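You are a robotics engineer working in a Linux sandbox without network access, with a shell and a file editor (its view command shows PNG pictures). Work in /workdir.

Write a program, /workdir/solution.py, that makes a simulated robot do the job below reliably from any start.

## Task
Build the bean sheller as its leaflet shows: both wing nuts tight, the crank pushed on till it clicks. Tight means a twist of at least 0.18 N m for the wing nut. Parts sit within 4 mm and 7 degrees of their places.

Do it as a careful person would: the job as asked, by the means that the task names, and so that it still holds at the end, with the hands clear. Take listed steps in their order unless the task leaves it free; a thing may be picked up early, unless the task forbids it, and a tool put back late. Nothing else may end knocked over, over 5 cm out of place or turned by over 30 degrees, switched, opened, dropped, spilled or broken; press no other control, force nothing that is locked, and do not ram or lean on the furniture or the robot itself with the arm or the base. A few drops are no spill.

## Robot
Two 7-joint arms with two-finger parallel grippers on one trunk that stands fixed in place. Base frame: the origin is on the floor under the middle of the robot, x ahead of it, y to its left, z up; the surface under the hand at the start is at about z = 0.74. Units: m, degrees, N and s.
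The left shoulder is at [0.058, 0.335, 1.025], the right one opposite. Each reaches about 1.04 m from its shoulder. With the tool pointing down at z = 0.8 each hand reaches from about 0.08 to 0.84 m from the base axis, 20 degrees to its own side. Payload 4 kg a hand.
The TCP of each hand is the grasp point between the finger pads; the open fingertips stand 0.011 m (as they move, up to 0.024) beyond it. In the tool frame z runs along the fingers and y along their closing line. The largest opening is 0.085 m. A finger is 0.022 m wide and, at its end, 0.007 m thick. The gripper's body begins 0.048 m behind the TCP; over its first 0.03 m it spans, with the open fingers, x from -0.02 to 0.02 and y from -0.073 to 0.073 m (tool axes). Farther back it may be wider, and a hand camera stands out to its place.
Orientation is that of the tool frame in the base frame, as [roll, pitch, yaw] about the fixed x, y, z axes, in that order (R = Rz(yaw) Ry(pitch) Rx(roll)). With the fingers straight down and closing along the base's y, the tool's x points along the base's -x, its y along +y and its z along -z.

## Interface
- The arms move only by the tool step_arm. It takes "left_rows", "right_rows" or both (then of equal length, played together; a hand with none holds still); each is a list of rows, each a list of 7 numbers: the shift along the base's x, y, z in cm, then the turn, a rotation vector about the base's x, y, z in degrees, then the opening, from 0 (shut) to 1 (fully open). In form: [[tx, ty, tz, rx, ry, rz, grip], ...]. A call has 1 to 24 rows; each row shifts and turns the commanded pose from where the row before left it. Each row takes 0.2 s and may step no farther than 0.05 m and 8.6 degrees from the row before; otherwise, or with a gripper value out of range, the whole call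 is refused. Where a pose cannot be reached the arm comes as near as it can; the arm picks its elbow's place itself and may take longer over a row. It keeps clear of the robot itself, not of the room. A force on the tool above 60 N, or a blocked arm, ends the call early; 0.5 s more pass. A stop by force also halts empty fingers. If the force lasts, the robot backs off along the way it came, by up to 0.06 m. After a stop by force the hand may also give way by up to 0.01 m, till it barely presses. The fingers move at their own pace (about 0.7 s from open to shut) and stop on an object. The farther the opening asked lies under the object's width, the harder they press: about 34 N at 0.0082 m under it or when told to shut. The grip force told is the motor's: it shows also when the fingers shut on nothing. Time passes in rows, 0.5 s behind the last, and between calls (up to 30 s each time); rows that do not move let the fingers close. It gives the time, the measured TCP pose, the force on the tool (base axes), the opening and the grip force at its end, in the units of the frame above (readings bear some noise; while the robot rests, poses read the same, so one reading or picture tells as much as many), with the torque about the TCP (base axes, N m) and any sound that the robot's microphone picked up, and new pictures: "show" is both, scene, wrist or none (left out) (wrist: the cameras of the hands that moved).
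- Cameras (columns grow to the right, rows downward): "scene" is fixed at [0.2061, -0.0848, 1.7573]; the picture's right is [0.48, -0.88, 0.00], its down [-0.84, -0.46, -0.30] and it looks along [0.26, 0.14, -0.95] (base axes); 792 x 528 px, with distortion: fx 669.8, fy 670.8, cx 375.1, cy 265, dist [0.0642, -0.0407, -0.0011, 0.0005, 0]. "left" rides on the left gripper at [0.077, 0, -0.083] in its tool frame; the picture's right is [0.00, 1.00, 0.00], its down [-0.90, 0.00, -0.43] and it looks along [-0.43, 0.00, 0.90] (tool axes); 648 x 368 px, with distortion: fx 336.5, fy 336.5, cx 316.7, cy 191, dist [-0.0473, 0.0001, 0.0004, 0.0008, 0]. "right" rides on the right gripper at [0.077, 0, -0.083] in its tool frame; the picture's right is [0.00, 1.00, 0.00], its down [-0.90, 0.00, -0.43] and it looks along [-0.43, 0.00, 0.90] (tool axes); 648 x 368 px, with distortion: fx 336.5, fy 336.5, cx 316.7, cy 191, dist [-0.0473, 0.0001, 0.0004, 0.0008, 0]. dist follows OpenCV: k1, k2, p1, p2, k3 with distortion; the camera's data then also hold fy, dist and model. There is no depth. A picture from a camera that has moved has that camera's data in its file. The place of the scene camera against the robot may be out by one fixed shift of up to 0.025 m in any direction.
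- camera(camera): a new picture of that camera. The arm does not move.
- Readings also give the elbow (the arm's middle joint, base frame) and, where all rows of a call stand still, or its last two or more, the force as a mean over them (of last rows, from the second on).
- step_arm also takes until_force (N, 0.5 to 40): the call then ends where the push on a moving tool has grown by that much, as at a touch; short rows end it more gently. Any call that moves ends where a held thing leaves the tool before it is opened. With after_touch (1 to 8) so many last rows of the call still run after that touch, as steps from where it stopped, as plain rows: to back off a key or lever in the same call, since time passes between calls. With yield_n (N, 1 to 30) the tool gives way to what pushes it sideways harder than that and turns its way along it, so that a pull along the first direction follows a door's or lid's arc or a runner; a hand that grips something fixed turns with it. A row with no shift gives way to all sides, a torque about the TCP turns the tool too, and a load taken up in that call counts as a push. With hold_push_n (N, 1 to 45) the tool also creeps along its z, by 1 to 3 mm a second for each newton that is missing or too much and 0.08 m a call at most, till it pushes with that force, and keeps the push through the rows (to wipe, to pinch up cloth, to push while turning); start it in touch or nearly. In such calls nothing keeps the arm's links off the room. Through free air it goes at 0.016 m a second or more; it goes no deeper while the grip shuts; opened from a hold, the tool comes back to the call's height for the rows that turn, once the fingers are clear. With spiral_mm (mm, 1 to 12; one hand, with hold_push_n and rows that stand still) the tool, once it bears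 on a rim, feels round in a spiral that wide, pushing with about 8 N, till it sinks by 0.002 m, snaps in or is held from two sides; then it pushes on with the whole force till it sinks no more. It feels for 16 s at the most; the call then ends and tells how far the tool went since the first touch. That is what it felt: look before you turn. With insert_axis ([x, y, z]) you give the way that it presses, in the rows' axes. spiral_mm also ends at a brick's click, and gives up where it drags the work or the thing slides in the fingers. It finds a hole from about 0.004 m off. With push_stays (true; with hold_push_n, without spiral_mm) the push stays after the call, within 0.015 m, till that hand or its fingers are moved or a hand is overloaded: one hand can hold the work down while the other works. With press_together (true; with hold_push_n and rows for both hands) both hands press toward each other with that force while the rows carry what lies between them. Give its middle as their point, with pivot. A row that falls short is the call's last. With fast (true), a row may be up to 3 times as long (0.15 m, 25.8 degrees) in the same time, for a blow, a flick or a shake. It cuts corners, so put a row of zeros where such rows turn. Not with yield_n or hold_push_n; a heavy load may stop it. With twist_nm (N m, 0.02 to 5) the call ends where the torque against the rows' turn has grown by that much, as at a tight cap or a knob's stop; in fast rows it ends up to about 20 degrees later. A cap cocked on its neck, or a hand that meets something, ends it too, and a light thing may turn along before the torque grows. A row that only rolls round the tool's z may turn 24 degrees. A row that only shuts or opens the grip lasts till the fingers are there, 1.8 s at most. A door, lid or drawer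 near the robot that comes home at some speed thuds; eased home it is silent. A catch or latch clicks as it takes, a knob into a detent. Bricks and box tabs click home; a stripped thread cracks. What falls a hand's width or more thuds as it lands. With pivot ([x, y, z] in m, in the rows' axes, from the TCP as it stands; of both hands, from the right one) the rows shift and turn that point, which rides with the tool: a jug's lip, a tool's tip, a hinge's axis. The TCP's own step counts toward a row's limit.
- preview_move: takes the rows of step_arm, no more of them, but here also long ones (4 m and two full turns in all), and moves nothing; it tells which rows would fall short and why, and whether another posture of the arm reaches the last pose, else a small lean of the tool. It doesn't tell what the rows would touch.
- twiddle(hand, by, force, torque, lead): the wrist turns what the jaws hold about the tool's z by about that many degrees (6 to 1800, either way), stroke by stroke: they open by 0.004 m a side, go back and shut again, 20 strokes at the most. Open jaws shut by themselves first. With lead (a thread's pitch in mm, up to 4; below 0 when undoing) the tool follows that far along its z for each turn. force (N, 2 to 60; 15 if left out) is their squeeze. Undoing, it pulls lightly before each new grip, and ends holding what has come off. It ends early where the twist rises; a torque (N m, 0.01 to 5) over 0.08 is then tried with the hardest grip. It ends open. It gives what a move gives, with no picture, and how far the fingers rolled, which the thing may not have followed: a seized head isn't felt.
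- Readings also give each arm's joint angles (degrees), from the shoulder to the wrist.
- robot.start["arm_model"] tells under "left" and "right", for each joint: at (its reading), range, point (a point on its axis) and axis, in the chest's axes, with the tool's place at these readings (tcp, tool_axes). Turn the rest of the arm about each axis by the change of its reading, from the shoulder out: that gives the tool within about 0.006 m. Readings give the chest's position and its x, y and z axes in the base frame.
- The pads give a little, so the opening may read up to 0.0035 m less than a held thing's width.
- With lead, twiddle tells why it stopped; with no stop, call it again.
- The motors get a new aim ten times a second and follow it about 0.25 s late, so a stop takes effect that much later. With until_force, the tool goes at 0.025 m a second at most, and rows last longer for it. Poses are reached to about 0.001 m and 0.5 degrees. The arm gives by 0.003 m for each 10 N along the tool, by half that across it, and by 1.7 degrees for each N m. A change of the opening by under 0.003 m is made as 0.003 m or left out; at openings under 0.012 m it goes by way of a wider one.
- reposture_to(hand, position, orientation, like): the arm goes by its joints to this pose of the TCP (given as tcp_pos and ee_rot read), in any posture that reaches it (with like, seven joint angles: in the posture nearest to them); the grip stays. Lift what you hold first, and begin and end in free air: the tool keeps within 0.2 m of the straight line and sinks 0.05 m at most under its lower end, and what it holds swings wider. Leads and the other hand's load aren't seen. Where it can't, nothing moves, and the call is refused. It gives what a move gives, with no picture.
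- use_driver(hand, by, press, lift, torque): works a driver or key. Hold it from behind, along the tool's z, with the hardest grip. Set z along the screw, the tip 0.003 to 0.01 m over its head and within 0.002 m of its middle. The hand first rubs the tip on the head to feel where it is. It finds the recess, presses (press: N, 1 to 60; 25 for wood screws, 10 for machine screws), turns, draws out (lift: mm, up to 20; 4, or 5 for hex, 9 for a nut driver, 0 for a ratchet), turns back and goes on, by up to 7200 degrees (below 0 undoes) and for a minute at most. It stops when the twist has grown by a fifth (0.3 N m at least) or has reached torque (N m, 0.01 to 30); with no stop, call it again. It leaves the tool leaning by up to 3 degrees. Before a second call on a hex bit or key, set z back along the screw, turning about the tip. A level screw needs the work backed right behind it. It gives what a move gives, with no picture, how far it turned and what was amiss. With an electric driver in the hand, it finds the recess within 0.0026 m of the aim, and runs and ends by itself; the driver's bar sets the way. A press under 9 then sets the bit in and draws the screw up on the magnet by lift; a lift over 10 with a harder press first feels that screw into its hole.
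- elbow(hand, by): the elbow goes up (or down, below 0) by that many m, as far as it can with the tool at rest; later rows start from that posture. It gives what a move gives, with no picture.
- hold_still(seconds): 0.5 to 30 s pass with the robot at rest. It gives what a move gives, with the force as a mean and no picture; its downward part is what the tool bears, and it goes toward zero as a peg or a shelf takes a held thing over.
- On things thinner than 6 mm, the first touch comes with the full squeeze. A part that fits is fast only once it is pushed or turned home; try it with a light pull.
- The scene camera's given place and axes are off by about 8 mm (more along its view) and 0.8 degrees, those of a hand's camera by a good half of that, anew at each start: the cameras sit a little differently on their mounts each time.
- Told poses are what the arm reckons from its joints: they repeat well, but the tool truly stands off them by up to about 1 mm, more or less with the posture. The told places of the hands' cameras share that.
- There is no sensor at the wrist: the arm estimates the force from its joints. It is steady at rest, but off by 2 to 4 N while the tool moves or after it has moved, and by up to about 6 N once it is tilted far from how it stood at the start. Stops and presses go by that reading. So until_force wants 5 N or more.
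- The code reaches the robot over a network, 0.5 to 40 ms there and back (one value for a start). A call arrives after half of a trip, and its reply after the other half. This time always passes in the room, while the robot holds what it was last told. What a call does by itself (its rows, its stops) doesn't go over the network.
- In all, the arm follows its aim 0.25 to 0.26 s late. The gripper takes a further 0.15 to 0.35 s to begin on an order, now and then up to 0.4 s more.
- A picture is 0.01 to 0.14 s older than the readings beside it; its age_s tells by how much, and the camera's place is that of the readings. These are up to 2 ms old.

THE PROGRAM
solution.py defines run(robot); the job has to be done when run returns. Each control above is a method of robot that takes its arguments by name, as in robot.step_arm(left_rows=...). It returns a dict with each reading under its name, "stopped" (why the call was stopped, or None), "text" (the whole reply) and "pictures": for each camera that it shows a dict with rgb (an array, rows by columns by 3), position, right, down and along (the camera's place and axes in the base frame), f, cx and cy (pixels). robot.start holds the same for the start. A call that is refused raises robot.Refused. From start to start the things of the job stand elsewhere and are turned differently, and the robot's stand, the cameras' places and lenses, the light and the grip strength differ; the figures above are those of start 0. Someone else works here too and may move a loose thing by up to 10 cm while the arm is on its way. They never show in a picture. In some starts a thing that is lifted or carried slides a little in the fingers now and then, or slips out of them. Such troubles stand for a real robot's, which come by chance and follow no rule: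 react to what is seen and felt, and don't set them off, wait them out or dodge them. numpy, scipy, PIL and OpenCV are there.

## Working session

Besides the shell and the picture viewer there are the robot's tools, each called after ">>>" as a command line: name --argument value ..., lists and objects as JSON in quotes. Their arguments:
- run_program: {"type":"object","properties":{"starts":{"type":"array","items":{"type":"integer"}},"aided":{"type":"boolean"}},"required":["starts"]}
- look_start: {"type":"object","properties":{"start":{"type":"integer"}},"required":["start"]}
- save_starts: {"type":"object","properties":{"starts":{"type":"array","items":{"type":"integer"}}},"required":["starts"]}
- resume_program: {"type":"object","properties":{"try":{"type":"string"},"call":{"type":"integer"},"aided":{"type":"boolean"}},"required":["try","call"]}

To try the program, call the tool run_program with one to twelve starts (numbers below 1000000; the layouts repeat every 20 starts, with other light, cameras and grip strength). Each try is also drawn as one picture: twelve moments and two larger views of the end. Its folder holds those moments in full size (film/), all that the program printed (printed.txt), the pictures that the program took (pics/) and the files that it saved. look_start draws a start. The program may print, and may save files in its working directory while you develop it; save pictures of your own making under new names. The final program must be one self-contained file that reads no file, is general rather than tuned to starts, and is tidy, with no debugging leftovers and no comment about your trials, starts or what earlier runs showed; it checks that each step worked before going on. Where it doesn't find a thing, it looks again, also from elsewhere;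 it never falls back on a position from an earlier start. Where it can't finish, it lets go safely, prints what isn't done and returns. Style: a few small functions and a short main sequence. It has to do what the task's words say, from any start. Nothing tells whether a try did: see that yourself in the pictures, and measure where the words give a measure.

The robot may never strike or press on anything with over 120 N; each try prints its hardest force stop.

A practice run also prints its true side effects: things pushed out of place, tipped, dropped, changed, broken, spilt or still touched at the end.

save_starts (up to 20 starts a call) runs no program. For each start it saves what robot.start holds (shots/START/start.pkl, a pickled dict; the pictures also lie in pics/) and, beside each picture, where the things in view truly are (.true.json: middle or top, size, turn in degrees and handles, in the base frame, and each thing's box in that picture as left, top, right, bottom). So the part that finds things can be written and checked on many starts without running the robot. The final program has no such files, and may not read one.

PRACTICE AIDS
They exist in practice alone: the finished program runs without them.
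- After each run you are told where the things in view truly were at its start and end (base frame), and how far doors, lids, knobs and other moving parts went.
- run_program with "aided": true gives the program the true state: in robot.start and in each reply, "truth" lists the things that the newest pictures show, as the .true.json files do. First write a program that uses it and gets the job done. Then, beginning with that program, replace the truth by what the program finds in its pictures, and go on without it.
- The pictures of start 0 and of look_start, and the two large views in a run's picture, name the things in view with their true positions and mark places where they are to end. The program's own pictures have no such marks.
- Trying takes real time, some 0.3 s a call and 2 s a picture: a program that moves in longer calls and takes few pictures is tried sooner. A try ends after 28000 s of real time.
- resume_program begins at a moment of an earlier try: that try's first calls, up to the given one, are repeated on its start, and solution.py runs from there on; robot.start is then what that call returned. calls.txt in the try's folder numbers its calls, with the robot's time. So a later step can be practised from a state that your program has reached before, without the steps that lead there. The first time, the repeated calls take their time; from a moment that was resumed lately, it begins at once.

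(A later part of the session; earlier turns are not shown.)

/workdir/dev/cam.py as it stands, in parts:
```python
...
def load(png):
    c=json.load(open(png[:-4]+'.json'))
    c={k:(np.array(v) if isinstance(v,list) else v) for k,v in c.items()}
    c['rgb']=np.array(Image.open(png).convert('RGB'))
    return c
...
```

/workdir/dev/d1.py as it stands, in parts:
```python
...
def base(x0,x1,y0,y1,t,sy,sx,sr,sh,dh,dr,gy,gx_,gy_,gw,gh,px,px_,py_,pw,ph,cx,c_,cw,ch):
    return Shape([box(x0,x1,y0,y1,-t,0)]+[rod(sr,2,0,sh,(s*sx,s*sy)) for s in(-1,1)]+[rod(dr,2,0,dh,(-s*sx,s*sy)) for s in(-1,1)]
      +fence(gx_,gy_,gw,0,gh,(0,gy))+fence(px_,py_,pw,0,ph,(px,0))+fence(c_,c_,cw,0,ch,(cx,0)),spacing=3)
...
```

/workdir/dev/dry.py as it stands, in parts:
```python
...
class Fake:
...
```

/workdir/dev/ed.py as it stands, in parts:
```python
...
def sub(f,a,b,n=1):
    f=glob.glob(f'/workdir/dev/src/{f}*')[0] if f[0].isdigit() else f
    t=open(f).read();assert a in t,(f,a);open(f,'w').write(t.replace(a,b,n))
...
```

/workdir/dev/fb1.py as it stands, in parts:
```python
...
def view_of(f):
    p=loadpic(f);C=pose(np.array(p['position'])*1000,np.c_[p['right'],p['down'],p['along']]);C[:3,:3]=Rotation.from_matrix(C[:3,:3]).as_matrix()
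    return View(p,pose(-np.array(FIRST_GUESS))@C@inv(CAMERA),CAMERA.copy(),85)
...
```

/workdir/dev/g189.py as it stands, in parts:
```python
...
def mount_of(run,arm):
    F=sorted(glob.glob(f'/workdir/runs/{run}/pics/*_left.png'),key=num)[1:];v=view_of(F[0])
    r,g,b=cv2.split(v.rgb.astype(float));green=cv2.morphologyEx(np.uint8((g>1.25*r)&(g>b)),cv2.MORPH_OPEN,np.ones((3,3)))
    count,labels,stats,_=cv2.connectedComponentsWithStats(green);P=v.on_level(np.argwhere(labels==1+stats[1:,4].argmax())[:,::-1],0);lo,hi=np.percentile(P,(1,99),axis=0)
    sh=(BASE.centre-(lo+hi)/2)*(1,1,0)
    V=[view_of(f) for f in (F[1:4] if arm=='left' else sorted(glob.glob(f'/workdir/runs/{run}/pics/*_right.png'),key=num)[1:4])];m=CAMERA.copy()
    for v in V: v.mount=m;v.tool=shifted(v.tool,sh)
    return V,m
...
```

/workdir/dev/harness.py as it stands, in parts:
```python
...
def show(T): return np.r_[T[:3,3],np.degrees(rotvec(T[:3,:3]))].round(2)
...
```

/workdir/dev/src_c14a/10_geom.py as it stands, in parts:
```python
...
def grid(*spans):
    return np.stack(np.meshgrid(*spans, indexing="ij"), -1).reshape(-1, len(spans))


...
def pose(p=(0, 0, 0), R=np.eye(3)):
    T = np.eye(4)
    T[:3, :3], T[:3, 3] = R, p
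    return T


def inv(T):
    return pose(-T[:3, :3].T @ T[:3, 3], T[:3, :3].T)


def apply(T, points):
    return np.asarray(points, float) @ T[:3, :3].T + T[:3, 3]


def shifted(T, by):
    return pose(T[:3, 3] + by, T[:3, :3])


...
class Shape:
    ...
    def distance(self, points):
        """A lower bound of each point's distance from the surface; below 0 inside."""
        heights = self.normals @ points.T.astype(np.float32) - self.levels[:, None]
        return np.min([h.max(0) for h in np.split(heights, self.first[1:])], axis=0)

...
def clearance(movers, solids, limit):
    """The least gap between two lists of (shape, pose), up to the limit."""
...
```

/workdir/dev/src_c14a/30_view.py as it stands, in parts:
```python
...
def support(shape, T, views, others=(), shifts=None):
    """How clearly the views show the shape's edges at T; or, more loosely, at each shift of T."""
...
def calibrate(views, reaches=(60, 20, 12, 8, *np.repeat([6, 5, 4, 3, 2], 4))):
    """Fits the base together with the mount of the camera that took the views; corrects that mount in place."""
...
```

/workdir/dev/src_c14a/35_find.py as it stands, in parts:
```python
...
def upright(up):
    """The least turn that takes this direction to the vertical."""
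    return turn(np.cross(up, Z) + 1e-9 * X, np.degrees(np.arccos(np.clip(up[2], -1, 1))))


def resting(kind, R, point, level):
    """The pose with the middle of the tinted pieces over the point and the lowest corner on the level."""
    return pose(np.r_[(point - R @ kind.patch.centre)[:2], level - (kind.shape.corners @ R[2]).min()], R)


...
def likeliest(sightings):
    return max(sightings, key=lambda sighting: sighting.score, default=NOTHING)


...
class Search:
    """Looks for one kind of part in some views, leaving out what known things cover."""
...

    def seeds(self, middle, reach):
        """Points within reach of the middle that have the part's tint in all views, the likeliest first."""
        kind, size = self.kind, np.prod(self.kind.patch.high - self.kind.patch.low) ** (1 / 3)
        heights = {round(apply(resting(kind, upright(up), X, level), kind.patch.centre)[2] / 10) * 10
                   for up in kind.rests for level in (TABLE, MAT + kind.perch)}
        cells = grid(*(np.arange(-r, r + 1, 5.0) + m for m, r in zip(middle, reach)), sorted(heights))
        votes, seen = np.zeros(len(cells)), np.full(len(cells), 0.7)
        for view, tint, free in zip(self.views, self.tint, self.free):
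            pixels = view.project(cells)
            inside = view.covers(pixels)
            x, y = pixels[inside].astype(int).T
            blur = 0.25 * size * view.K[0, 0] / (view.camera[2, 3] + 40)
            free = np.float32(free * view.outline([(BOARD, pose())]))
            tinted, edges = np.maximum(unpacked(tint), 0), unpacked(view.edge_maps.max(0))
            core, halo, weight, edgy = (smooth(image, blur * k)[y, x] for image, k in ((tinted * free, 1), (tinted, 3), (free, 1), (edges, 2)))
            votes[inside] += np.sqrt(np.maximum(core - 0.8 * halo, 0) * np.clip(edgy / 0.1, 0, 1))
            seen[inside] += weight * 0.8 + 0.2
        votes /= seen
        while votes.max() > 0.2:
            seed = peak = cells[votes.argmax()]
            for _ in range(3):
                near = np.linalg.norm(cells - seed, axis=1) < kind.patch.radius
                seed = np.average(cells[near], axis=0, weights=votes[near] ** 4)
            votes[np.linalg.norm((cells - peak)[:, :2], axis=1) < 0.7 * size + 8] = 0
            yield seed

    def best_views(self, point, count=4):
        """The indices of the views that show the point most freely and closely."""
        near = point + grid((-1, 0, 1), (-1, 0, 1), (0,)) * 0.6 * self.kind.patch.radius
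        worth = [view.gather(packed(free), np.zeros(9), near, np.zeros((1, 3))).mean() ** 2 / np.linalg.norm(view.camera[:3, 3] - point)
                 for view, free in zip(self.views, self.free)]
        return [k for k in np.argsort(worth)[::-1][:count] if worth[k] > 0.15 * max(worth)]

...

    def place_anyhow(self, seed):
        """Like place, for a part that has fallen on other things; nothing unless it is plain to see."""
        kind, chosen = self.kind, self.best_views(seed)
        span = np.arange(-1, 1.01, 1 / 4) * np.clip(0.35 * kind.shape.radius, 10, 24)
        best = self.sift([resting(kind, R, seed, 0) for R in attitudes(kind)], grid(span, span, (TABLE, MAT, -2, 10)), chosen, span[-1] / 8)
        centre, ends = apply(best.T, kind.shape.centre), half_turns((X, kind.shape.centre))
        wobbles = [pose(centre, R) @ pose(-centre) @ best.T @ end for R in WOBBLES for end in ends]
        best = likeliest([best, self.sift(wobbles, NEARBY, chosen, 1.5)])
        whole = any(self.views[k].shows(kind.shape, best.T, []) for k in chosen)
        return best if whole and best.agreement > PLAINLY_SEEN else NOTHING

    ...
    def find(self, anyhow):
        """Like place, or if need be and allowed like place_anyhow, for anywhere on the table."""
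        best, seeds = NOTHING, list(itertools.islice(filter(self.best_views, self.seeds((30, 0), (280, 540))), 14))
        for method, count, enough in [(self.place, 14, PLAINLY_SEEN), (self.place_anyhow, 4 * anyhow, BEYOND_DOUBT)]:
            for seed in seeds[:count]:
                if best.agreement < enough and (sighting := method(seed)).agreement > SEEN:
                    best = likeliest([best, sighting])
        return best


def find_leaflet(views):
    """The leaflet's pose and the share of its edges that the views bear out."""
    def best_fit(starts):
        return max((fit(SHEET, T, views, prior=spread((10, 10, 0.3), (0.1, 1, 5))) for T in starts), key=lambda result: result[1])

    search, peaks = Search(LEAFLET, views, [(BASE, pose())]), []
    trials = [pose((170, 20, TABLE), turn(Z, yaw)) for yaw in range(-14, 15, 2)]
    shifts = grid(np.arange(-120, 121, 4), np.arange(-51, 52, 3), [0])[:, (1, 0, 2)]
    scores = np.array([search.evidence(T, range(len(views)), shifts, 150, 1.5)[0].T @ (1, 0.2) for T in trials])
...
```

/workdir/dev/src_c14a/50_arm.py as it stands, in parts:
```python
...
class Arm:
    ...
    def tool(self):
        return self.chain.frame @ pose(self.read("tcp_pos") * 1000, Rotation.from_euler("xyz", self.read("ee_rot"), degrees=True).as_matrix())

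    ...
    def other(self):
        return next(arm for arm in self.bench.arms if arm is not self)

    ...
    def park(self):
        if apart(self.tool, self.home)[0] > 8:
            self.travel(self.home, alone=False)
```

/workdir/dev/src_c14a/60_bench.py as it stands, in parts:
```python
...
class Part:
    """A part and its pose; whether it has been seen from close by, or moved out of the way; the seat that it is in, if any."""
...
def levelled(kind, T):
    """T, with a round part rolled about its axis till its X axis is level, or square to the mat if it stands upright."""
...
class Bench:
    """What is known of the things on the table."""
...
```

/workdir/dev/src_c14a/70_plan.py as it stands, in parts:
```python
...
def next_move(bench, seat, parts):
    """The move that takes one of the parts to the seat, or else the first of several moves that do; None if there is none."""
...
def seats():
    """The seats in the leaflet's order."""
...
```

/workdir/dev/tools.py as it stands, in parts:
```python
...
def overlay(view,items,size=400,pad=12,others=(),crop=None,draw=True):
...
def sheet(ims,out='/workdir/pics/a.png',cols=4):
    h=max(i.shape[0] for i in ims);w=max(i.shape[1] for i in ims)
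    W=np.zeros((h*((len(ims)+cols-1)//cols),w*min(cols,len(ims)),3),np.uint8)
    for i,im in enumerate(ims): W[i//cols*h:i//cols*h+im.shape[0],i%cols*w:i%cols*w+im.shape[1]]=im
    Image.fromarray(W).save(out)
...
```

```bash
cd /workdir/dev; python3 build.py final >/dev/null; cat src/30_view.py; cat g189.py; cat tools.py
```

```text
# ---------------------------------------------------------------- pictures and edge fitting

DIRECTIONS = np.array([(np.cos(a), np.sin(a)) for a in np.arange(8) * np.pi / 8], np.float32)
MOUNT_SHIFTS = grid(*[range(-16, 17)] * 3) * (1.2, 1.2, 2.4)
MOST_DOUBT = 0.12


def packed(values):
    """Values between about -1 and 1 as bytes, to save memory."""
    return np.clip(values * np.float32(100) + np.float32(128.5), 0, 255).astype(np.uint8)


def unpacked(values):
    return (np.float32(values) - 128) / 100


class View:
    """One picture of a hand camera, freed of lens distortion, with the poses of the camera and of the tool."""

    def __init__(self, picture, tool, mount, opening):
        self.tool, self.mount, self.fingers = tool, mount, fingers(round(opening))
        self.K = np.array([[picture["f"], 0, picture["cx"]], [0, picture.get("fy", picture["f"]), picture["cy"]], [0, 0, 1]])
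        self.height, self.width = picture["rgb"].shape[:2]
        dist = np.array(picture.get("dist", np.zeros(5)), float)
        maps = cv2.initUndistortRectifyMap(self.K, dist, None, self.K, (self.width, self.height), cv2.CV_32FC1)
        self.rgb = cv2.remap(np.ascontiguousarray(picture["rgb"]), *maps, cv2.INTER_CUBIC, borderMode=cv2.BORDER_REPLICATE)

    @property
    def camera(self):
        return self.tool @ self.mount

    @property
    def blockers(self):
        return [(self.fingers, self.tool)]

    @cached_property
    def contrast(self):
        """Brightness and two colour differences, in steps of 1 / 32 on a scale where shade counts about as much as light."""
        r, g, b = cv2.split(np.sqrt(cv2.GaussianBlur(self.rgb.astype(np.float32), (0, 0), 0.6) + 8) * 20)
        colour = cv2.GaussianBlur(cv2.merge([(r - g) * 1.6, ((r + g) / 2 - b) * 1.4]), (0, 0), 0.5)
        return np.int16(np.dstack([(r + g + b) / 3, colour]) * 32)

    @cached_property
    def edge_maps(self):
        """For each of the directions, how much more than its surroundings each pixel looks like an edge across it."""
        gx, gy = (cv2.Sobel(self.contrast, cv2.CV_32F, *order, scale=1 / 256) for order in ((1, 0), (0, 1)))
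        xx, xy, yy = (np.einsum("ijk,ijk->ij", a, b) for a, b in ((gx, gx), (gx, gy), (gy, gy)))
        total = xx + yy + 1e-6
        strength = total / (total + 3 + 4 * np.median(total))
        maps = (((xx * c * c + 2 * xy * c * s + yy * s * s) / total) ** 4 * strength for c, s in DIRECTIONS)
        return np.array([packed(cv2.GaussianBlur(m, (0, 0), 0.8) - 0.6 * cv2.blur(m, (13, 13))) for m in maps])

    @cached_property
    def soft_edge_maps(self):
        return np.array([cv2.GaussianBlur(layer, (0, 0), 2) for layer in self.edge_maps])

    @cached_property
    def tints(self):
        """How much each pixel has each tint, from -1 to 1, judged against the bare wood round it."""
        plain = self.outline([(BOARD, pose())]) > self.outline([(BASE, pose()), (EASEL, pose((150, -20, TABLE))), *self.blockers])
        r, g, b = cv2.split(np.log(cv2.GaussianBlur(self.rgb.astype(np.float32), (0, 0), 0.8) + 6))
        colour = cv2.merge([r - g, g - b, (r + g + b) / 3])
        small, plain = colour[2::4, 2::4], plain[2::4, 2::4]
        wood = np.median(small[plain], axis=0) if plain.sum() > 200 else np.float32([0.12, 0.15, 4.8])
        for _ in range(4):
            bare = plain & (np.abs(small - wood)[..., :2].sum(2) < 0.12)
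            change = cv2.GaussianBlur(np.dstack([small - wood, np.ones_like(small[..., 0])]) * bare[..., None], (0, 0), 6)
            wood = wood + change[..., :3] / (change[..., 3:] + 0.1)
        red, yellow, light = cv2.split(colour - cv2.resize(wood, (self.width, self.height)))
        grey = np.minimum((-red - yellow - 0.14) / 0.08, (red + 0.38) / 0.08)
        tints = {"red": (red - 0.3) / 0.15, "green": (-red - 0.35) / 0.1, "yellow": (yellow - 0.17) / 0.1, "steel": grey,
                 "white": np.minimum(grey, light / 0.15), "black": np.minimum(grey, (-light - 0.1) / 0.15)}
        return {name: packed(np.clip(value, -1, 1)) for name, value in tints.items()}

    def outline(self, solids):
        """A mask of the pixels that the solids cover."""
        mask = np.zeros((self.height, self.width), np.uint8)
        for shape, T in solids:
            ahead = apply(inv(self.camera) @ T, shape.corners)[:, 2] > 10
            pixels = np.clip(self.project(apply(T, shape.corners)) * 16, -2 ** 18, 2 ** 18).astype(np.int32)
            for corners, front in zip(np.split(pixels, shape.starts), np.split(ahead, shape.starts)):
                if front.any():
                    cv2.fillConvexPoly(mask, cv2.convexHull(corners[front]), 1, shift=4)
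        return mask

    def gather(self, maps, layers, points, shifts):
        """The values of the packed maps' layers at the points: a row for each point and a column for each shift of it."""
        q, moves = apply(inv(self.camera), points).astype(np.float32), (shifts @ self.camera[:3, :3]).astype(np.float32)
        depth = np.maximum(q[:, 2:] + moves[:, 2], 1)
        u, v = ((q[:, k:k + 1] + moves[:, k]) / depth * float(self.K[k, k]) + float(self.K[k, 2]) for k in (0, 1))
        v = np.clip(v, 0, self.height - 1) + np.float32(layers * self.height).reshape(-1, 1)
        return unpacked(cv2.remap(maps.reshape(-1, self.width), u, v, cv2.INTER_LINEAR, borderValue=128)) if len(points) else u

    def project(self, points):
        q = apply(inv(self.camera), points)
        return q[..., :2] / np.maximum(q[..., 2:], 1) * np.diag(self.K)[:2] + self.K[:2, 2]

    def rays(self, pixels):
        flat = (np.asarray(pixels, float) - self.K[:2, 2]) / np.diag(self.K)[:2]
        return unit(np.insert(flat, 2, 1, axis=-1) @ self.camera[:3, :3].T)

    def on_level(self, pixels, z):
        eye, rays = self.camera[:3, 3], self.rays(pixels)
        return eye + rays * ((z - eye[2]) / np.minimum(rays[..., 2:], -1e-3))

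    def covers(self, pixels, margin=4):
        return np.all((pixels > margin) & (pixels < (self.width - 1 - margin, self.height - 1 - margin)), axis=-1)

    def edge_points(self, shape, T, others=(), crude=False):
        """The points and tangents of the shape's edges that this view should show."""
        eye = self.camera[:3, 3]
        local_eye, rows = apply(inv(T), eye), shape.lines
        facing = np.einsum("nkj,nj->nk", rows[:, 6:12].reshape(-1, 2, 3), unit(local_eye - rows[:, :3]))
        rows = rows[np.where(rows[:, 12] > 0, facing[:, 0] * facing[:, 1] < 0, facing.max(1) > 0.05)]
        rows = rows[self.covers(self.project(apply(T, rows[:, :3])))]
        rows = rows[~shape.hides(rows[:, :3], local_eye)]
        points, tangents = apply(T, rows[:, :3]), rows[:, 3:6] @ T[:3, :3].T
        for other, place in [] if crude else [*others, *self.blockers]:
            sight, centre = unit(points - eye), apply(place, other.centre) - eye
            near = np.flatnonzero(np.linalg.norm(np.cross(sight, centre), axis=1) < other.radius)
            hidden = near[other.hides(apply(inv(place), points[near]), apply(inv(place), eye))]
            points, tangents = np.delete(points, hidden, 0), np.delete(tangents, hidden, 0)
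        return points, tangents

    def shows(self, shape, T, others):
        """Whether most of the shape would be in plain sight at T."""
        whole = self.covers(self.project(apply(T, shape.corners))).all()
        return whole and len(self.edge_points(shape, T, others)[0]) > 0.7 * len(self.edge_points(shape, T, crude=True)[0])

    def across(self, points, tangents):
        """Pixels, edge normals in the picture, and the gradients of the pixel offset along these by the points."""
        pixels = self.project(points)
        along = unit(self.project(points + 0.1 * tangents) - pixels)
        normals = np.c_[-along[:, 1], along[:, 0]]
        q = apply(inv(self.camera), points)
        scaled = normals * np.diag(self.K)[:2] / q[:, 2:]
        return pixels, normals, np.c_[scaled, -np.sum(scaled * q[:, :2], 1) / q[:, 2]] @ self.camera[:3, :3].T

    def shift_scores(self, points, tangents, reach):
        """How well these edges lie on the picture's, for each shift in the picture by up to so many pixels."""
        pixels, normals, _ = self.across(points, tangents)
        padded, total = np.pad(self.edge_maps, ((0, 0), (reach, reach), (reach, reach)), constant_values=128), np.zeros((2 * reach + 1,) * 2)
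        for (x, y), direction in zip(np.round(pixels).astype(int), np.abs(normals @ DIRECTIONS.T).argmax(1)):
            total += padded[direction, y:y + 2 * reach + 1, x:x + 2 * reach + 1]
        return total

    def find_edges(self, pixels, normals, reach):
        """How far along each normal the best edge lies (pixels), and its strength from 0 to 1."""
        steps = np.arange(-reach - 1, reach + 1.01, 0.5)
        grid = (pixels[:, None] + normals[:, None] * steps[:, None]).astype(np.float32)
        side = np.c_[normals[:, 1], -normals[:, 0]][:, None].astype(np.float32)
        profile = sum(cv2.remap(self.contrast, grid + side * s, None, cv2.INTER_LINEAR, borderMode=cv2.BORDER_REPLICATE) / (3 * 32)
                      for s in (-1, 0, 1))
        slope = np.linalg.norm(profile[:, 2:] - profile[:, :-2], axis=2)
        before, here, after = slope[:, :-2], slope[:, 1:-1], slope[:, 2:]
        strength = here ** 2 / (here ** 2 + 6 ** 2) * ((here >= before) & (here >= after))
        i = np.arange(len(pixels)), np.argmax(strength * np.exp(-0.5 * (steps[2:-2] / (0.7 * reach)) ** 2), axis=1)
        bend = np.minimum(before[i] - 2 * here[i] + after[i], -1e-6)
        return steps[2:-2][i[1]] + np.clip(0.25 * (before[i] - after[i]) / bend, -0.25, 0.25), strength[i]


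def edge_terms(view, points, tangents, reach):
    """Points, gradients, pixel offsets and robust weights of the edges found near the given ones."""
    if not len(points):
        return points, points, np.zeros(0), np.zeros(0)
    pixels, normals, gradients = view.across(points, tangents)
    offsets, strength = view.find_edges(pixels, normals, reach)
    return points, gradients, offsets, strength / (1 + (offsets / (0.4 * reach)) ** 2) ** 2


def twist_rows(points, gradients, origin):
    return np.c_[gradients, np.cross(points - origin, gradients)]


def spread(mm, degrees):
    """The stiffness of a prior with these standard deviations (one, or one for each axis)."""
    return 1 / np.r_[np.broadcast_to(mm, 3), np.radians(np.broadcast_to(degrees, 3))] ** 2


def fit(shape, T, views, others=(), reaches=(6, 6, 4, 4, 3, 2, 2, 2), prior=spread(30, 60), pivot=np.zeros(3)):
    """The pose near T at which the shape's edges lie on those in the views, and the share of them that do."""
    anchor = T = T @ pose(pivot)
    for k, reach in enumerate(reaches):
        if k % 2 == 0:
            seen, seen_at = [view.edge_points(shape, T @ pose(-pivot), others) for view in views], T
        moved = T @ inv(seen_at)
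        terms = [edge_terms(view, apply(moved, p), t @ moved[:3, :3].T, reach) for view, (p, t) in zip(views, seen)]
        points, gradients, offsets, weights = map(np.concatenate, zip(*terms))
        J = twist_rows(points, gradients, T[:3, 3])
        JW = J.T * weights * 0.5
        T = twisted(T, np.linalg.solve(JW @ J + np.diag(prior), JW @ offsets + prior * offset(T, anchor)))
    return T @ pose(-pivot), weights.sum() / (len(weights) + 10)


def support(shape, T, views, others=(), shifts=None):
    """How clearly the views show the shape's edges at T; or, more loosely, at each shift of T."""
    total, count = 0, 12
    for view in views:
        points, tangents = view.edge_points(shape, T, others)
        directions = np.abs(view.across(points, tangents)[1] @ DIRECTIONS.T).argmax(1)
        maps, moves = (view.edge_maps, np.zeros((1, 3))) if shifts is None else (view.soft_edge_maps, shifts)
        total, count = total + view.gather(maps, directions, points, moves).sum(0), count + len(points)
    return (total[0] if shifts is None else total) / count


def locate(shape, trials, shifts, views, others, prior, pivot=np.zeros(3), doubt=0.012):
    """The best fit from the trial poses and their shifts, with its support.

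    The first trial is the expected pose; each mm from it counts against a fit by doubt, up to MOST_DOUBT.
    """
    scores = np.array([support(shape, T, views, others, shifts) for T in trials]) - np.minimum(doubt * np.linalg.norm(shifts, axis=1), MOST_DOUBT) / 3
    starts = [trials[0], *(shifted(trials[k], shifts[scores[k].argmax()]) for k in np.argsort(-scores.max(1))[:3])]
    fits = [fit(shape, T, views, others, (5, 4, 3, 3, 2, 2), prior, pivot)[0] for T in starts]
    supports = np.array([support(shape, T, views, others) for T in fits])
    distances = np.array([np.linalg.norm(apply(T - trials[0], shape.corners), axis=1).mean() for T in fits])
    best = np.argmax(supports - np.minimum(doubt * distances, MOST_DOUBT))
    return fits[best], supports[best]


def shift_terms(view, points, tangents, reach):
    """Like edge_terms, but from the one shift in the picture that suits all these edges best."""
    scores, (_, normals, gradients) = view.shift_scores(points, tangents, reach), view.across(points, tangents)
    shift = np.array(np.unravel_index(scores.argmax(), scores.shape))[::-1] - reach
    return points, gradients, normals @ shift, np.full(len(points), 0.3)


def mount_by_fingers(views):
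    """The mount of the camera that took the views, shifted so that the open pads are where the views show them."""
    scores = [sum(support(OPEN_PADS, view.tool, [view], shifts=-shifts @ view.camera[:3, :3].T) for view in views)
              for shifts in np.array_split(MOUNT_SHIFTS, 10)]
    return views[0].mount @ pose(MOUNT_SHIFTS[np.concatenate(scores).argmax()])


def calibrate(views, reaches=(60, 20, 12, 8, *np.repeat([6, 5, 4, 3, 2], 4))):
    """Fits the base together with the mount of the camera that took the views; corrects that mount in place."""
    T, mount = pose(), views[0].mount
    mount[:] = mount_by_fingers(views)
    stiffness = np.r_[spread((30, 30, 5), (0.05, 0.05, 5)), spread(5, 0.6)]
    for reach in reaches:
        base = [(shift_terms if reach > 6 else edge_terms)(view, *view.edge_points(BASE, T), reach) for view in views]
        tips = [edge_terms(view, *view.edge_points(OPEN_PADS, view.tool), min(reach, 6)) for view in views]
        H, g = np.diag(stiffness), stiffness * np.r_[offset(T, pose()), offset(mount, CAMERA)]
        for terms in (base, tips):
            for view, (points, gradients, offsets, weights) in zip(views, terms):
                by_camera = twist_rows(points, gradients, view.camera[:3, 3]) @ np.kron(np.eye(2), view.tool[:3, :3])
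                J = np.c_[twist_rows(points, gradients, T[:3, 3]) * (terms is base), -by_camera]
                JW = J.T * weights * (0.2 if terms is base else 0.4 / len(views))
                H, g = H + JW @ J, g + JW @ offsets
        step = np.linalg.solve(H, g)
        T, mount[:] = twisted(T, step[:6]), twisted(mount, step[6:])
    return T, np.concatenate([weights for *_, weights in base]).mean()
from fb1 import *
src('80',g=globals())
num=lambda f:int(f.split('/')[-1].split('_')[0])
def mount_of(run,arm):
    F=sorted(glob.glob(f'/workdir/runs/{run}/pics/*_left.png'),key=num)[1:];v=view_of(F[0])
    r,g,b=cv2.split(v.rgb.astype(float));green=cv2.morphologyEx(np.uint8((g>1.25*r)&(g>b)),cv2.MORPH_OPEN,np.ones((3,3)))
    count,labels,stats,_=cv2.connectedComponentsWithStats(green);P=v.on_level(np.argwhere(labels==1+stats[1:,4].argmax())[:,::-1],0);lo,hi=np.percentile(P,(1,99),axis=0)
    sh=(BASE.centre-(lo+hi)/2)*(1,1,0)
    V=[view_of(f) for f in (F[1:4] if arm=='left' else sorted(glob.glob(f'/workdir/runs/{run}/pics/*_right.png'),key=num)[1:4])];m=CAMERA.copy()
    for v in V: v.mount=m;v.tool=shifted(v.tool,sh)
    return V,m
if __name__=='__main__':
    V,m=mount_of('040_start189','left');print(calibrate(pose(),V)[1],show(inv(CAMERA)@m));ims=[]
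    for i in (1422,1427):
        v=View(loadpic(f'/workdir/runs/040_start189/pics/{i}_left.png'),pose(),m,43.5)
        H=inv(pose((0,-2,98),np.c_[-Y,-X,-Z])@pose((0,0,14-tip_reach(44))));shape=GUARD.shape;pinch=Z*12
        swings = sorted(np.arange(-8, 9) * np.clip(90 / shape.radius, 1.5, 3), key=abs)
        trials = [pose(pinch, turn(Y, swing)) @ pose(-pinch) @ H for swing in swings]
        ims.append(overlay(v,[(shape,H)],450,crop=(310,220,130)))
        for S,d in ((SLIDES,0.012),(grid(np.arange(-10, 10.5), [0], np.arange(-6, 30.5)),0.0)):
            T,seen=locate(shape,trials,S,[v],[],IN_HAND,apply(inv(H),pinch),d);print(i,show(pose(-pinch)@T@inv(H)@pose(pinch)),seen);ims.append(overlay(v,[(shape,T)],450,crop=(310,220,130)))
    sheet(ims,'/tmp/a.png',3)
import json,glob,os,pickle,time
from PIL import Image
import numpy as np,cv2
np.set_printoptions(precision=2,suppress=True,linewidth=170)
def loadpic(png):
    c=json.load(open(png[:-4]+'.json')); c['rgb']=np.array(Image.open(png).convert('RGB')); return c
def overlay(view,items,size=400,pad=12,others=(),crop=None,draw=True):
    P=[view.project(view.edge_points(s,T,others)[0]) for s,T in items]
    A=np.concatenate(P)
    if len(A)==0: return np.zeros((size,size,3),np.uint8)
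    c=(A.min(0)+A.max(0))/2;r=(A.max(0)-A.min(0)).max()/2+pad
    if crop is not None: c,r=np.array(crop[:2],float),crop[2]
    k=size/(2*r)
    M=np.array([[-k,0,size/2+k*c[0]],[0,-k,size/2+k*c[1]]])
    im=cv2.warpAffine(view.rgb,M,(size,size),flags=cv2.INTER_CUBIC)
    im=(255*(im/255.)**0.8).astype(np.uint8)
    if draw:
      for p in A@M[:,:2].T+M[:,2]: cv2.circle(im,(int(round(p[0]*8)),int(round(p[1]*8))),7,(255,0,255),-1,cv2.LINE_AA,3)
    return im
def sheet(ims,out='/workdir/pics/a.png',cols=4):
    h=max(i.shape[0] for i in ims);w=max(i.shape[1] for i in ims)
    W=np.zeros((h*((len(ims)+cols-1)//cols),w*min(cols,len(ims)),3),np.uint8)
    for i,im in enumerate(ims): W[i//cols*h:i//cols*h+im.shape[0],i%cols*w:i%cols*w+im.shape[1]]=im
    Image.fromarray(W).save(out)
def src(*names,g=None):
    for n in names:
        for f in sorted(glob.glob(f'/workdir/dev/src/{n}*.py')): exec(compile(open(f).read(),f,'exec'),g)
```

```bash
cd /workdir/dev; cat fb1.py | head -30; cat ed.py; python3 - <<'E'
from ed import *
sub('35','''    def seeds(self, middle, reach):
        """Points within reach of the middle that have the part's tint in all views, the likeliest first."""
        kind, size = self.kind, np.prod(self.kind.patch.high - self.kind.patch.low) ** (1 / 3)
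        heights = {round(apply(resting(kind, upright(up), X, level), kind.patch.centre)[2] / 10) * 10
                   for up in kind.rests for level in (TABLE, MAT + kind.perch)}
        cells = grid(*(np.arange(-r, r + 1, 5.0) + m for m, r in zip(middle, reach)), sorted(heights))
''','''    def seeds(self, cells):
        """Points among the cells that have the part's tint in all views, the likeliest first."""
        kind, size = self.kind, np.prod(self.kind.patch.high - self.kind.patch.low) ** (1 / 3)
''')
sub('35','''            yield seed

''','''            if self.best_views(seed):
                yield seed

''')
sub('35','''    def place_anyhow(self, seed):''','''    def place_anyhow(self, seed, levels=(TABLE, MAT, -2, 10)):''')
sub('35','''grid(span, span, (TABLE, MAT, -2, 10)), chosen''','''grid(span, span, levels), chosen''')
sub('35','''        best, seeds = NOTHING, list(itertools.islice(filter(self.best_views, self.seeds((30, 0), (280, 540))), 14))
''','''        heights = {round(apply(resting(self.kind, upright(up), X, level), self.kind.patch.centre)[2] / 10) * 10
                   for up in self.kind.rests for level in (TABLE, MAT + self.kind.perch)}
        best, seeds = NOTHING, list(itertools.islice(self.seeds(grid(range(-250, 311, 5), range(-540, 541, 5), sorted(heights))), 14))
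''')
sub('35','''                    best = likeliest([best, sighting])
        return best

''','''                    best = likeliest([best, sighting])
        return best

    def find_on(self, solids):
        """Like find, for a part that has fallen onto the solids, which stand on the base."""
        shape, cells = self.kind.shape, grid(range(-84, 101, 4), range(-100, 121, 4), range(6, 151, 4))
        gaps = np.min([other.distance(apply(inv(T), cells)) for other, T in solids], axis=0)
        seeds = itertools.islice(self.seeds(cells[(gaps > 1) & (gaps < shape.radius)]), 5)
        sightings = (self.place_anyhow(seed, seed[2] - np.linspace(0.2, 1.1, 4) * shape.radius) for seed in seeds)
        return likeliest(s for s in sightings if s.agreement and clearance([(shape, s.T)], solids, 3) > -3.5)

''')
E
sed -n 150,197p src/10_geom.py; grep -n "def grid" -A3 src/10_geom.py; ls ../keep/043_start200/pics | grep png | sort -n | awk -F_ '$1>=657 && $1<=725' | tr '\n' ' '
```

```text
from dry import *
def view_of(f):
    p=loadpic(f);C=pose(np.array(p['position'])*1000,np.c_[p['right'],p['down'],p['along']]);C[:3,:3]=Rotation.from_matrix(C[:3,:3]).as_matrix()
    return View(p,pose(-np.array(FIRST_GUESS))@C@inv(CAMERA),CAMERA.copy(),85)
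if __name__=='__main__':
    v=view_of('/workdir/runs/040_start186/pics/006_left.png')
    r,g,b=cv2.split(v.rgb.astype(float))
    green=cv2.morphologyEx(np.uint8((g>1.25*r)&(g>b)),cv2.MORPH_OPEN,np.ones((3,3)))
    count,labels,stats,_=cv2.connectedComponentsWithStats(green)
    m=labels==1+stats[1:,4].argmax();P=v.on_level(np.argwhere(m)[:,::-1],0);lo,hi=np.percentile(P,(1,99),axis=0);print(lo,hi,hi-lo,(lo+hi)/2-BASE.centre)
    im=v.rgb.copy();im[green>0]=(0,0,255);im[m]=(255,0,255);Image.fromarray(np.hstack([v.rgb,im])).save('/tmp/a.png')
import glob
def sub(f,a,b,n=1):
    f=glob.glob(f'/workdir/dev/src/{f}*')[0] if f[0].isdigit() else f
    t=open(f).read();assert a in t,(f,a);open(f,'w').write(t.replace(a,b,n))
def cut(f,a,b,new):
    'replace from a up to (not including) b'
    f=glob.glob(f'/workdir/dev/src/{f}*')[0] if f[0].isdigit() else f
    t=open(f).read();i=t.index(a);j=t.index(b,i+1) if b else len(t);open(f,'w').write(t[:i]+new+t[j:])
    def _sampled(self, edges):
        rows = []
        for a, b, m1, m2, smooth in edges:
            count = max(1, round(np.linalg.norm(b - a) / self.spacing))
            rows += [np.r_[a + (b - a) * (i + 0.5) / count, unit(b - a), m1, m2, smooth] for i in range(count)]
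        return np.array(rows).reshape(-1, 13)

    @cached_property
    def lines(self):
        """Rows of point, tangent, both face normals and a smoothness flag; seams and buried edges are left out."""
        rows = self._sampled(edge for piece in self.pieces for edge in piece.edges())
        u = rows[:, 6:9]
        v = np.cross(rows[:, 3:6], u)
        angles = np.radians(np.arange(22.5, 360, 45))
        inside = sum(self.distance(rows[:, :3] + 0.2 * (u * np.cos(a) + v * np.sin(a))) < 0 for a in angles)
        keep = np.where(rows[:, 12] > 0, inside <= 5, (inside != 4) & (inside < 8))
        return np.r_[rows[keep], self._sampled(self.marks)]

    @cached_property
    def probes(self):
        """Points along all edges, close enough together to notice a collision."""
        ends = [(a, b) for piece in self.pieces for a, b, *_ in piece.edges()]
        return np.concatenate([np.linspace(a, b, 1 + int(np.linalg.norm(b - a) / (2.5 * self.spacing)), endpoint=False)
                               for a, b in ends] + [self.corners])

    def nearest(self, points, limit):
        """The least distance of the points from the shape, up to the limit."""
        points = points[np.all((points > self.low - limit) & (points < self.high + limit), axis=1)]
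        return min(limit, self.distance(points).min()) if len(points) else limit


def bounds(solids):
    """The middles and the half sizes of upright boxes round a list of (shape, pose)."""
    poses, centres, halves = map(np.array, zip(*[(T, shape.centre, shape.half) for shape, T in solids]))
    return np.einsum("nij,nj->ni", poses[:, :3, :3], centres) + poses[:, :3, 3], np.einsum("nij,nj->ni", np.abs(poses[:, :3, :3]), halves)


def clearance(movers, solids, limit):
    """The least gap between two lists of (shape, pose), up to the limit."""
    (p, a), (q, b) = bounds(movers), bounds(solids)
    for i, j in np.argwhere(np.all(np.abs(p[:, None] - q) < a[:, None] + b + limit, axis=2)):
        (mover, Ta), (solid, Tb) = movers[i], solids[j]
        if limit > 0:
            T = inv(Tb) @ Ta
            limit = solid.nearest(apply(T, mover.probes), limit)
        if limit > 0:
            limit = mover.nearest(apply(inv(T), solid.probes), limit)
    return limit
21:def grid(*spans):
22-    return np.stack(np.meshgrid(*spans, indexing="ij"), -1).reshape(-1, len(spans))
23-
24-
657_right.png 661_right.png 666_right.png 668_right.png 671_right.png 674_right.png 676_right.png 678_right.png 680_right.png 682_right.png 684_right.png 686_right.png 688_right.png 690_right.png 693_right.png 697_left.png 699_left.png 701_left.png 703_left.png 705_left.png 707_left.png 709_left.png 711_left.png 712_right.png 716_right.png 721_right.png 
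```

```bash
cd /workdir/dev; cat > a200.py <<'E'
from g189 import *
import g189
D='/workdir/keep/043_start200/pics/'
def setup():
    V,m=mount_of('../keep/043_start200','right');sh=V[0].tool[:3,3]-view_of(sorted(glob.glob(D+'*_right.png'),key=num)[1]).tool[:3,3]
    T,share=calibrate(V);print('cal',share)
    def get(i):
        v=view_of(D+f'{i}_right.png');v.mount=m;v.tool=inv(T)@shifted(v.tool,sh);return v
    return get,inv(T)@pose(sh)@pose(-np.array(FIRST_GUESS))
if __name__=='__main__':
    get,F=setup();views=[get(i) for i in (671,674,676,678,680,682)]
    S=seats()[:11];solids=[(BASE,pose())]+[(s.kind.shape,s.T) for s in S];ims=[]
    for kind in [k for k in (BUFFER,NUT,BLACK,WHITE,BRASS) if k.name.split()[0] in sys.argv[1:]]:
        t=time.time();se=Search(kind,views,[(s.kind.shape,s.T) for s in S if s.kind is kind])
        shape, cells = kind.shape, grid(range(-84, 101, 4), range(-100, 121, 4), range(6, 151, 4))
        gaps = np.min([other.distance(apply(inv(T), cells)) for other, T in solids], axis=0)
        for seed in itertools.islice(se.seeds(cells[(gaps > 1) & (gaps < shape.radius)]), 3):
            s=se.place_anyhow(seed, seed[2] - np.linspace(0.2, 1.1, 4) * shape.radius)
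            print(kind.name,seed.round(),s.score,s.agreement,s.T is not None and (show(s.T),apply(s.T,shape.centre),support(shape,s.T,views,solids),clearance([(shape,s.T)],solids,3)),time.time()-t,flush=True)
            if s.T is not None:
                ims+=[overlay(v,[(shape,s.T)],250) for v in views]
                if kind is BUFFER and len(ims)==6: pickle.dump((s.T,F),open('/tmp/buf.pkl','wb'))
    if ims: sheet(ims,f'/tmp/{sys.argv[1]}.png',6)
E
(timeout 170 python3 a200.py wing black > /tmp/o2.txt 2>&1 &) ; timeout 170 python3 a200.py red; cat /tmp/o2.txt
```

```text
cal 0.5393005678657616
red buffer [  2. -70. 112.] 429.38187257010236 0.47079286087758343 (array([  1.1, -63.4, 107.9,  46.5, -36.1,  76. ]), array([  1.55, -69.91, 112.53]), np.float32(0.46425226), np.float32(-2.8225188)) 5.200425624847412
red buffer [  5.  67. 117.] 0 0 False 7.679583787918091
red buffer [-11. -56. 135.] 0 0 False 10.409247398376465
```

View /tmp/red.png

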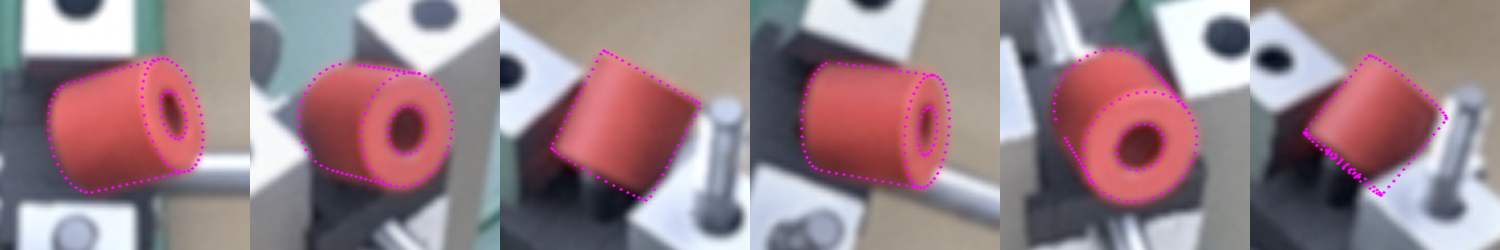

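```bash
cd /workdir/dev; cat /tmp/o2.txt; cat > b200.py <<'E'
from g189 import *
T,F=pickle.load(open('/tmp/buf.pkl','rb'))
R=Fake(0);b=Bench(R);b.reading=R.r
for a in b.arms: a.chain.frame=F
b.leaflet=pickle.load(open('leaf.pkl','rb'))[[r for r in RUNS if r.endswith('start20')][0]]
S=seats()
for s in S[:11]:
    p=Part(s.kind,s.T);p.seat=s;s.part=p;b.parts.append(p)
p=Part(BUFFER,levelled(BUFFER,T));b.parts.append(p)
for a in b.arms: a.park()
t=time.time();m=next_move(b,S[11],[p]);print(time.time()-t)
if m: print(m.cost,m.arm.name,m.start.width,m.start.room,m.start.tool.round(2),inv(m.start.part)@m.start.tool,m.end and m.end.tool.round(2),m.seat,sep='\n')
E
timeout 280 python3 b200.py; cat /tmp/o2.txt
```

```text
cal 0.5393005678657616
wing nut [30. 82. 82.] 0 0 False 11.959451675415039
wing nut [-17. -53. 123.] 0 0 False 22.463654279708862
5.847844123840332
14.130567706323717
right
16
(np.float32(0.055145264), 32)
[[ -1.    -0.04  -0.05   3.06]
 [ -0.06   0.58   0.81 -94.01]
 [  0.     0.81  -0.58 129.94]
 [  0.     0.     0.     1.  ]]
[[ 0.   -1.   -0.   -0.  ]
 [-1.    0.   -0.    0.  ]
 [ 0.   -0.   -1.   37.77]
 [ 0.    0.    0.    1.  ]]
[[ -1.    -0.    -0.     0.  ]
 [ -0.     1.    -0.   -62.  ]
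 [  0.     0.    -1.   143.77]
 [  0.     0.     0.     1.  ]]
<dry.Seat object at 0x7fd7a7dab980>
cal 0.5393005678657616
wing nut [30. 82. 82.] 0 0 False 11.959451675415039
wing nut [-17. -53. 123.] 0 0 False 22.463654279708862
wing nut [ 13.  50. 121.] 0 0 False 33.53184151649475
```

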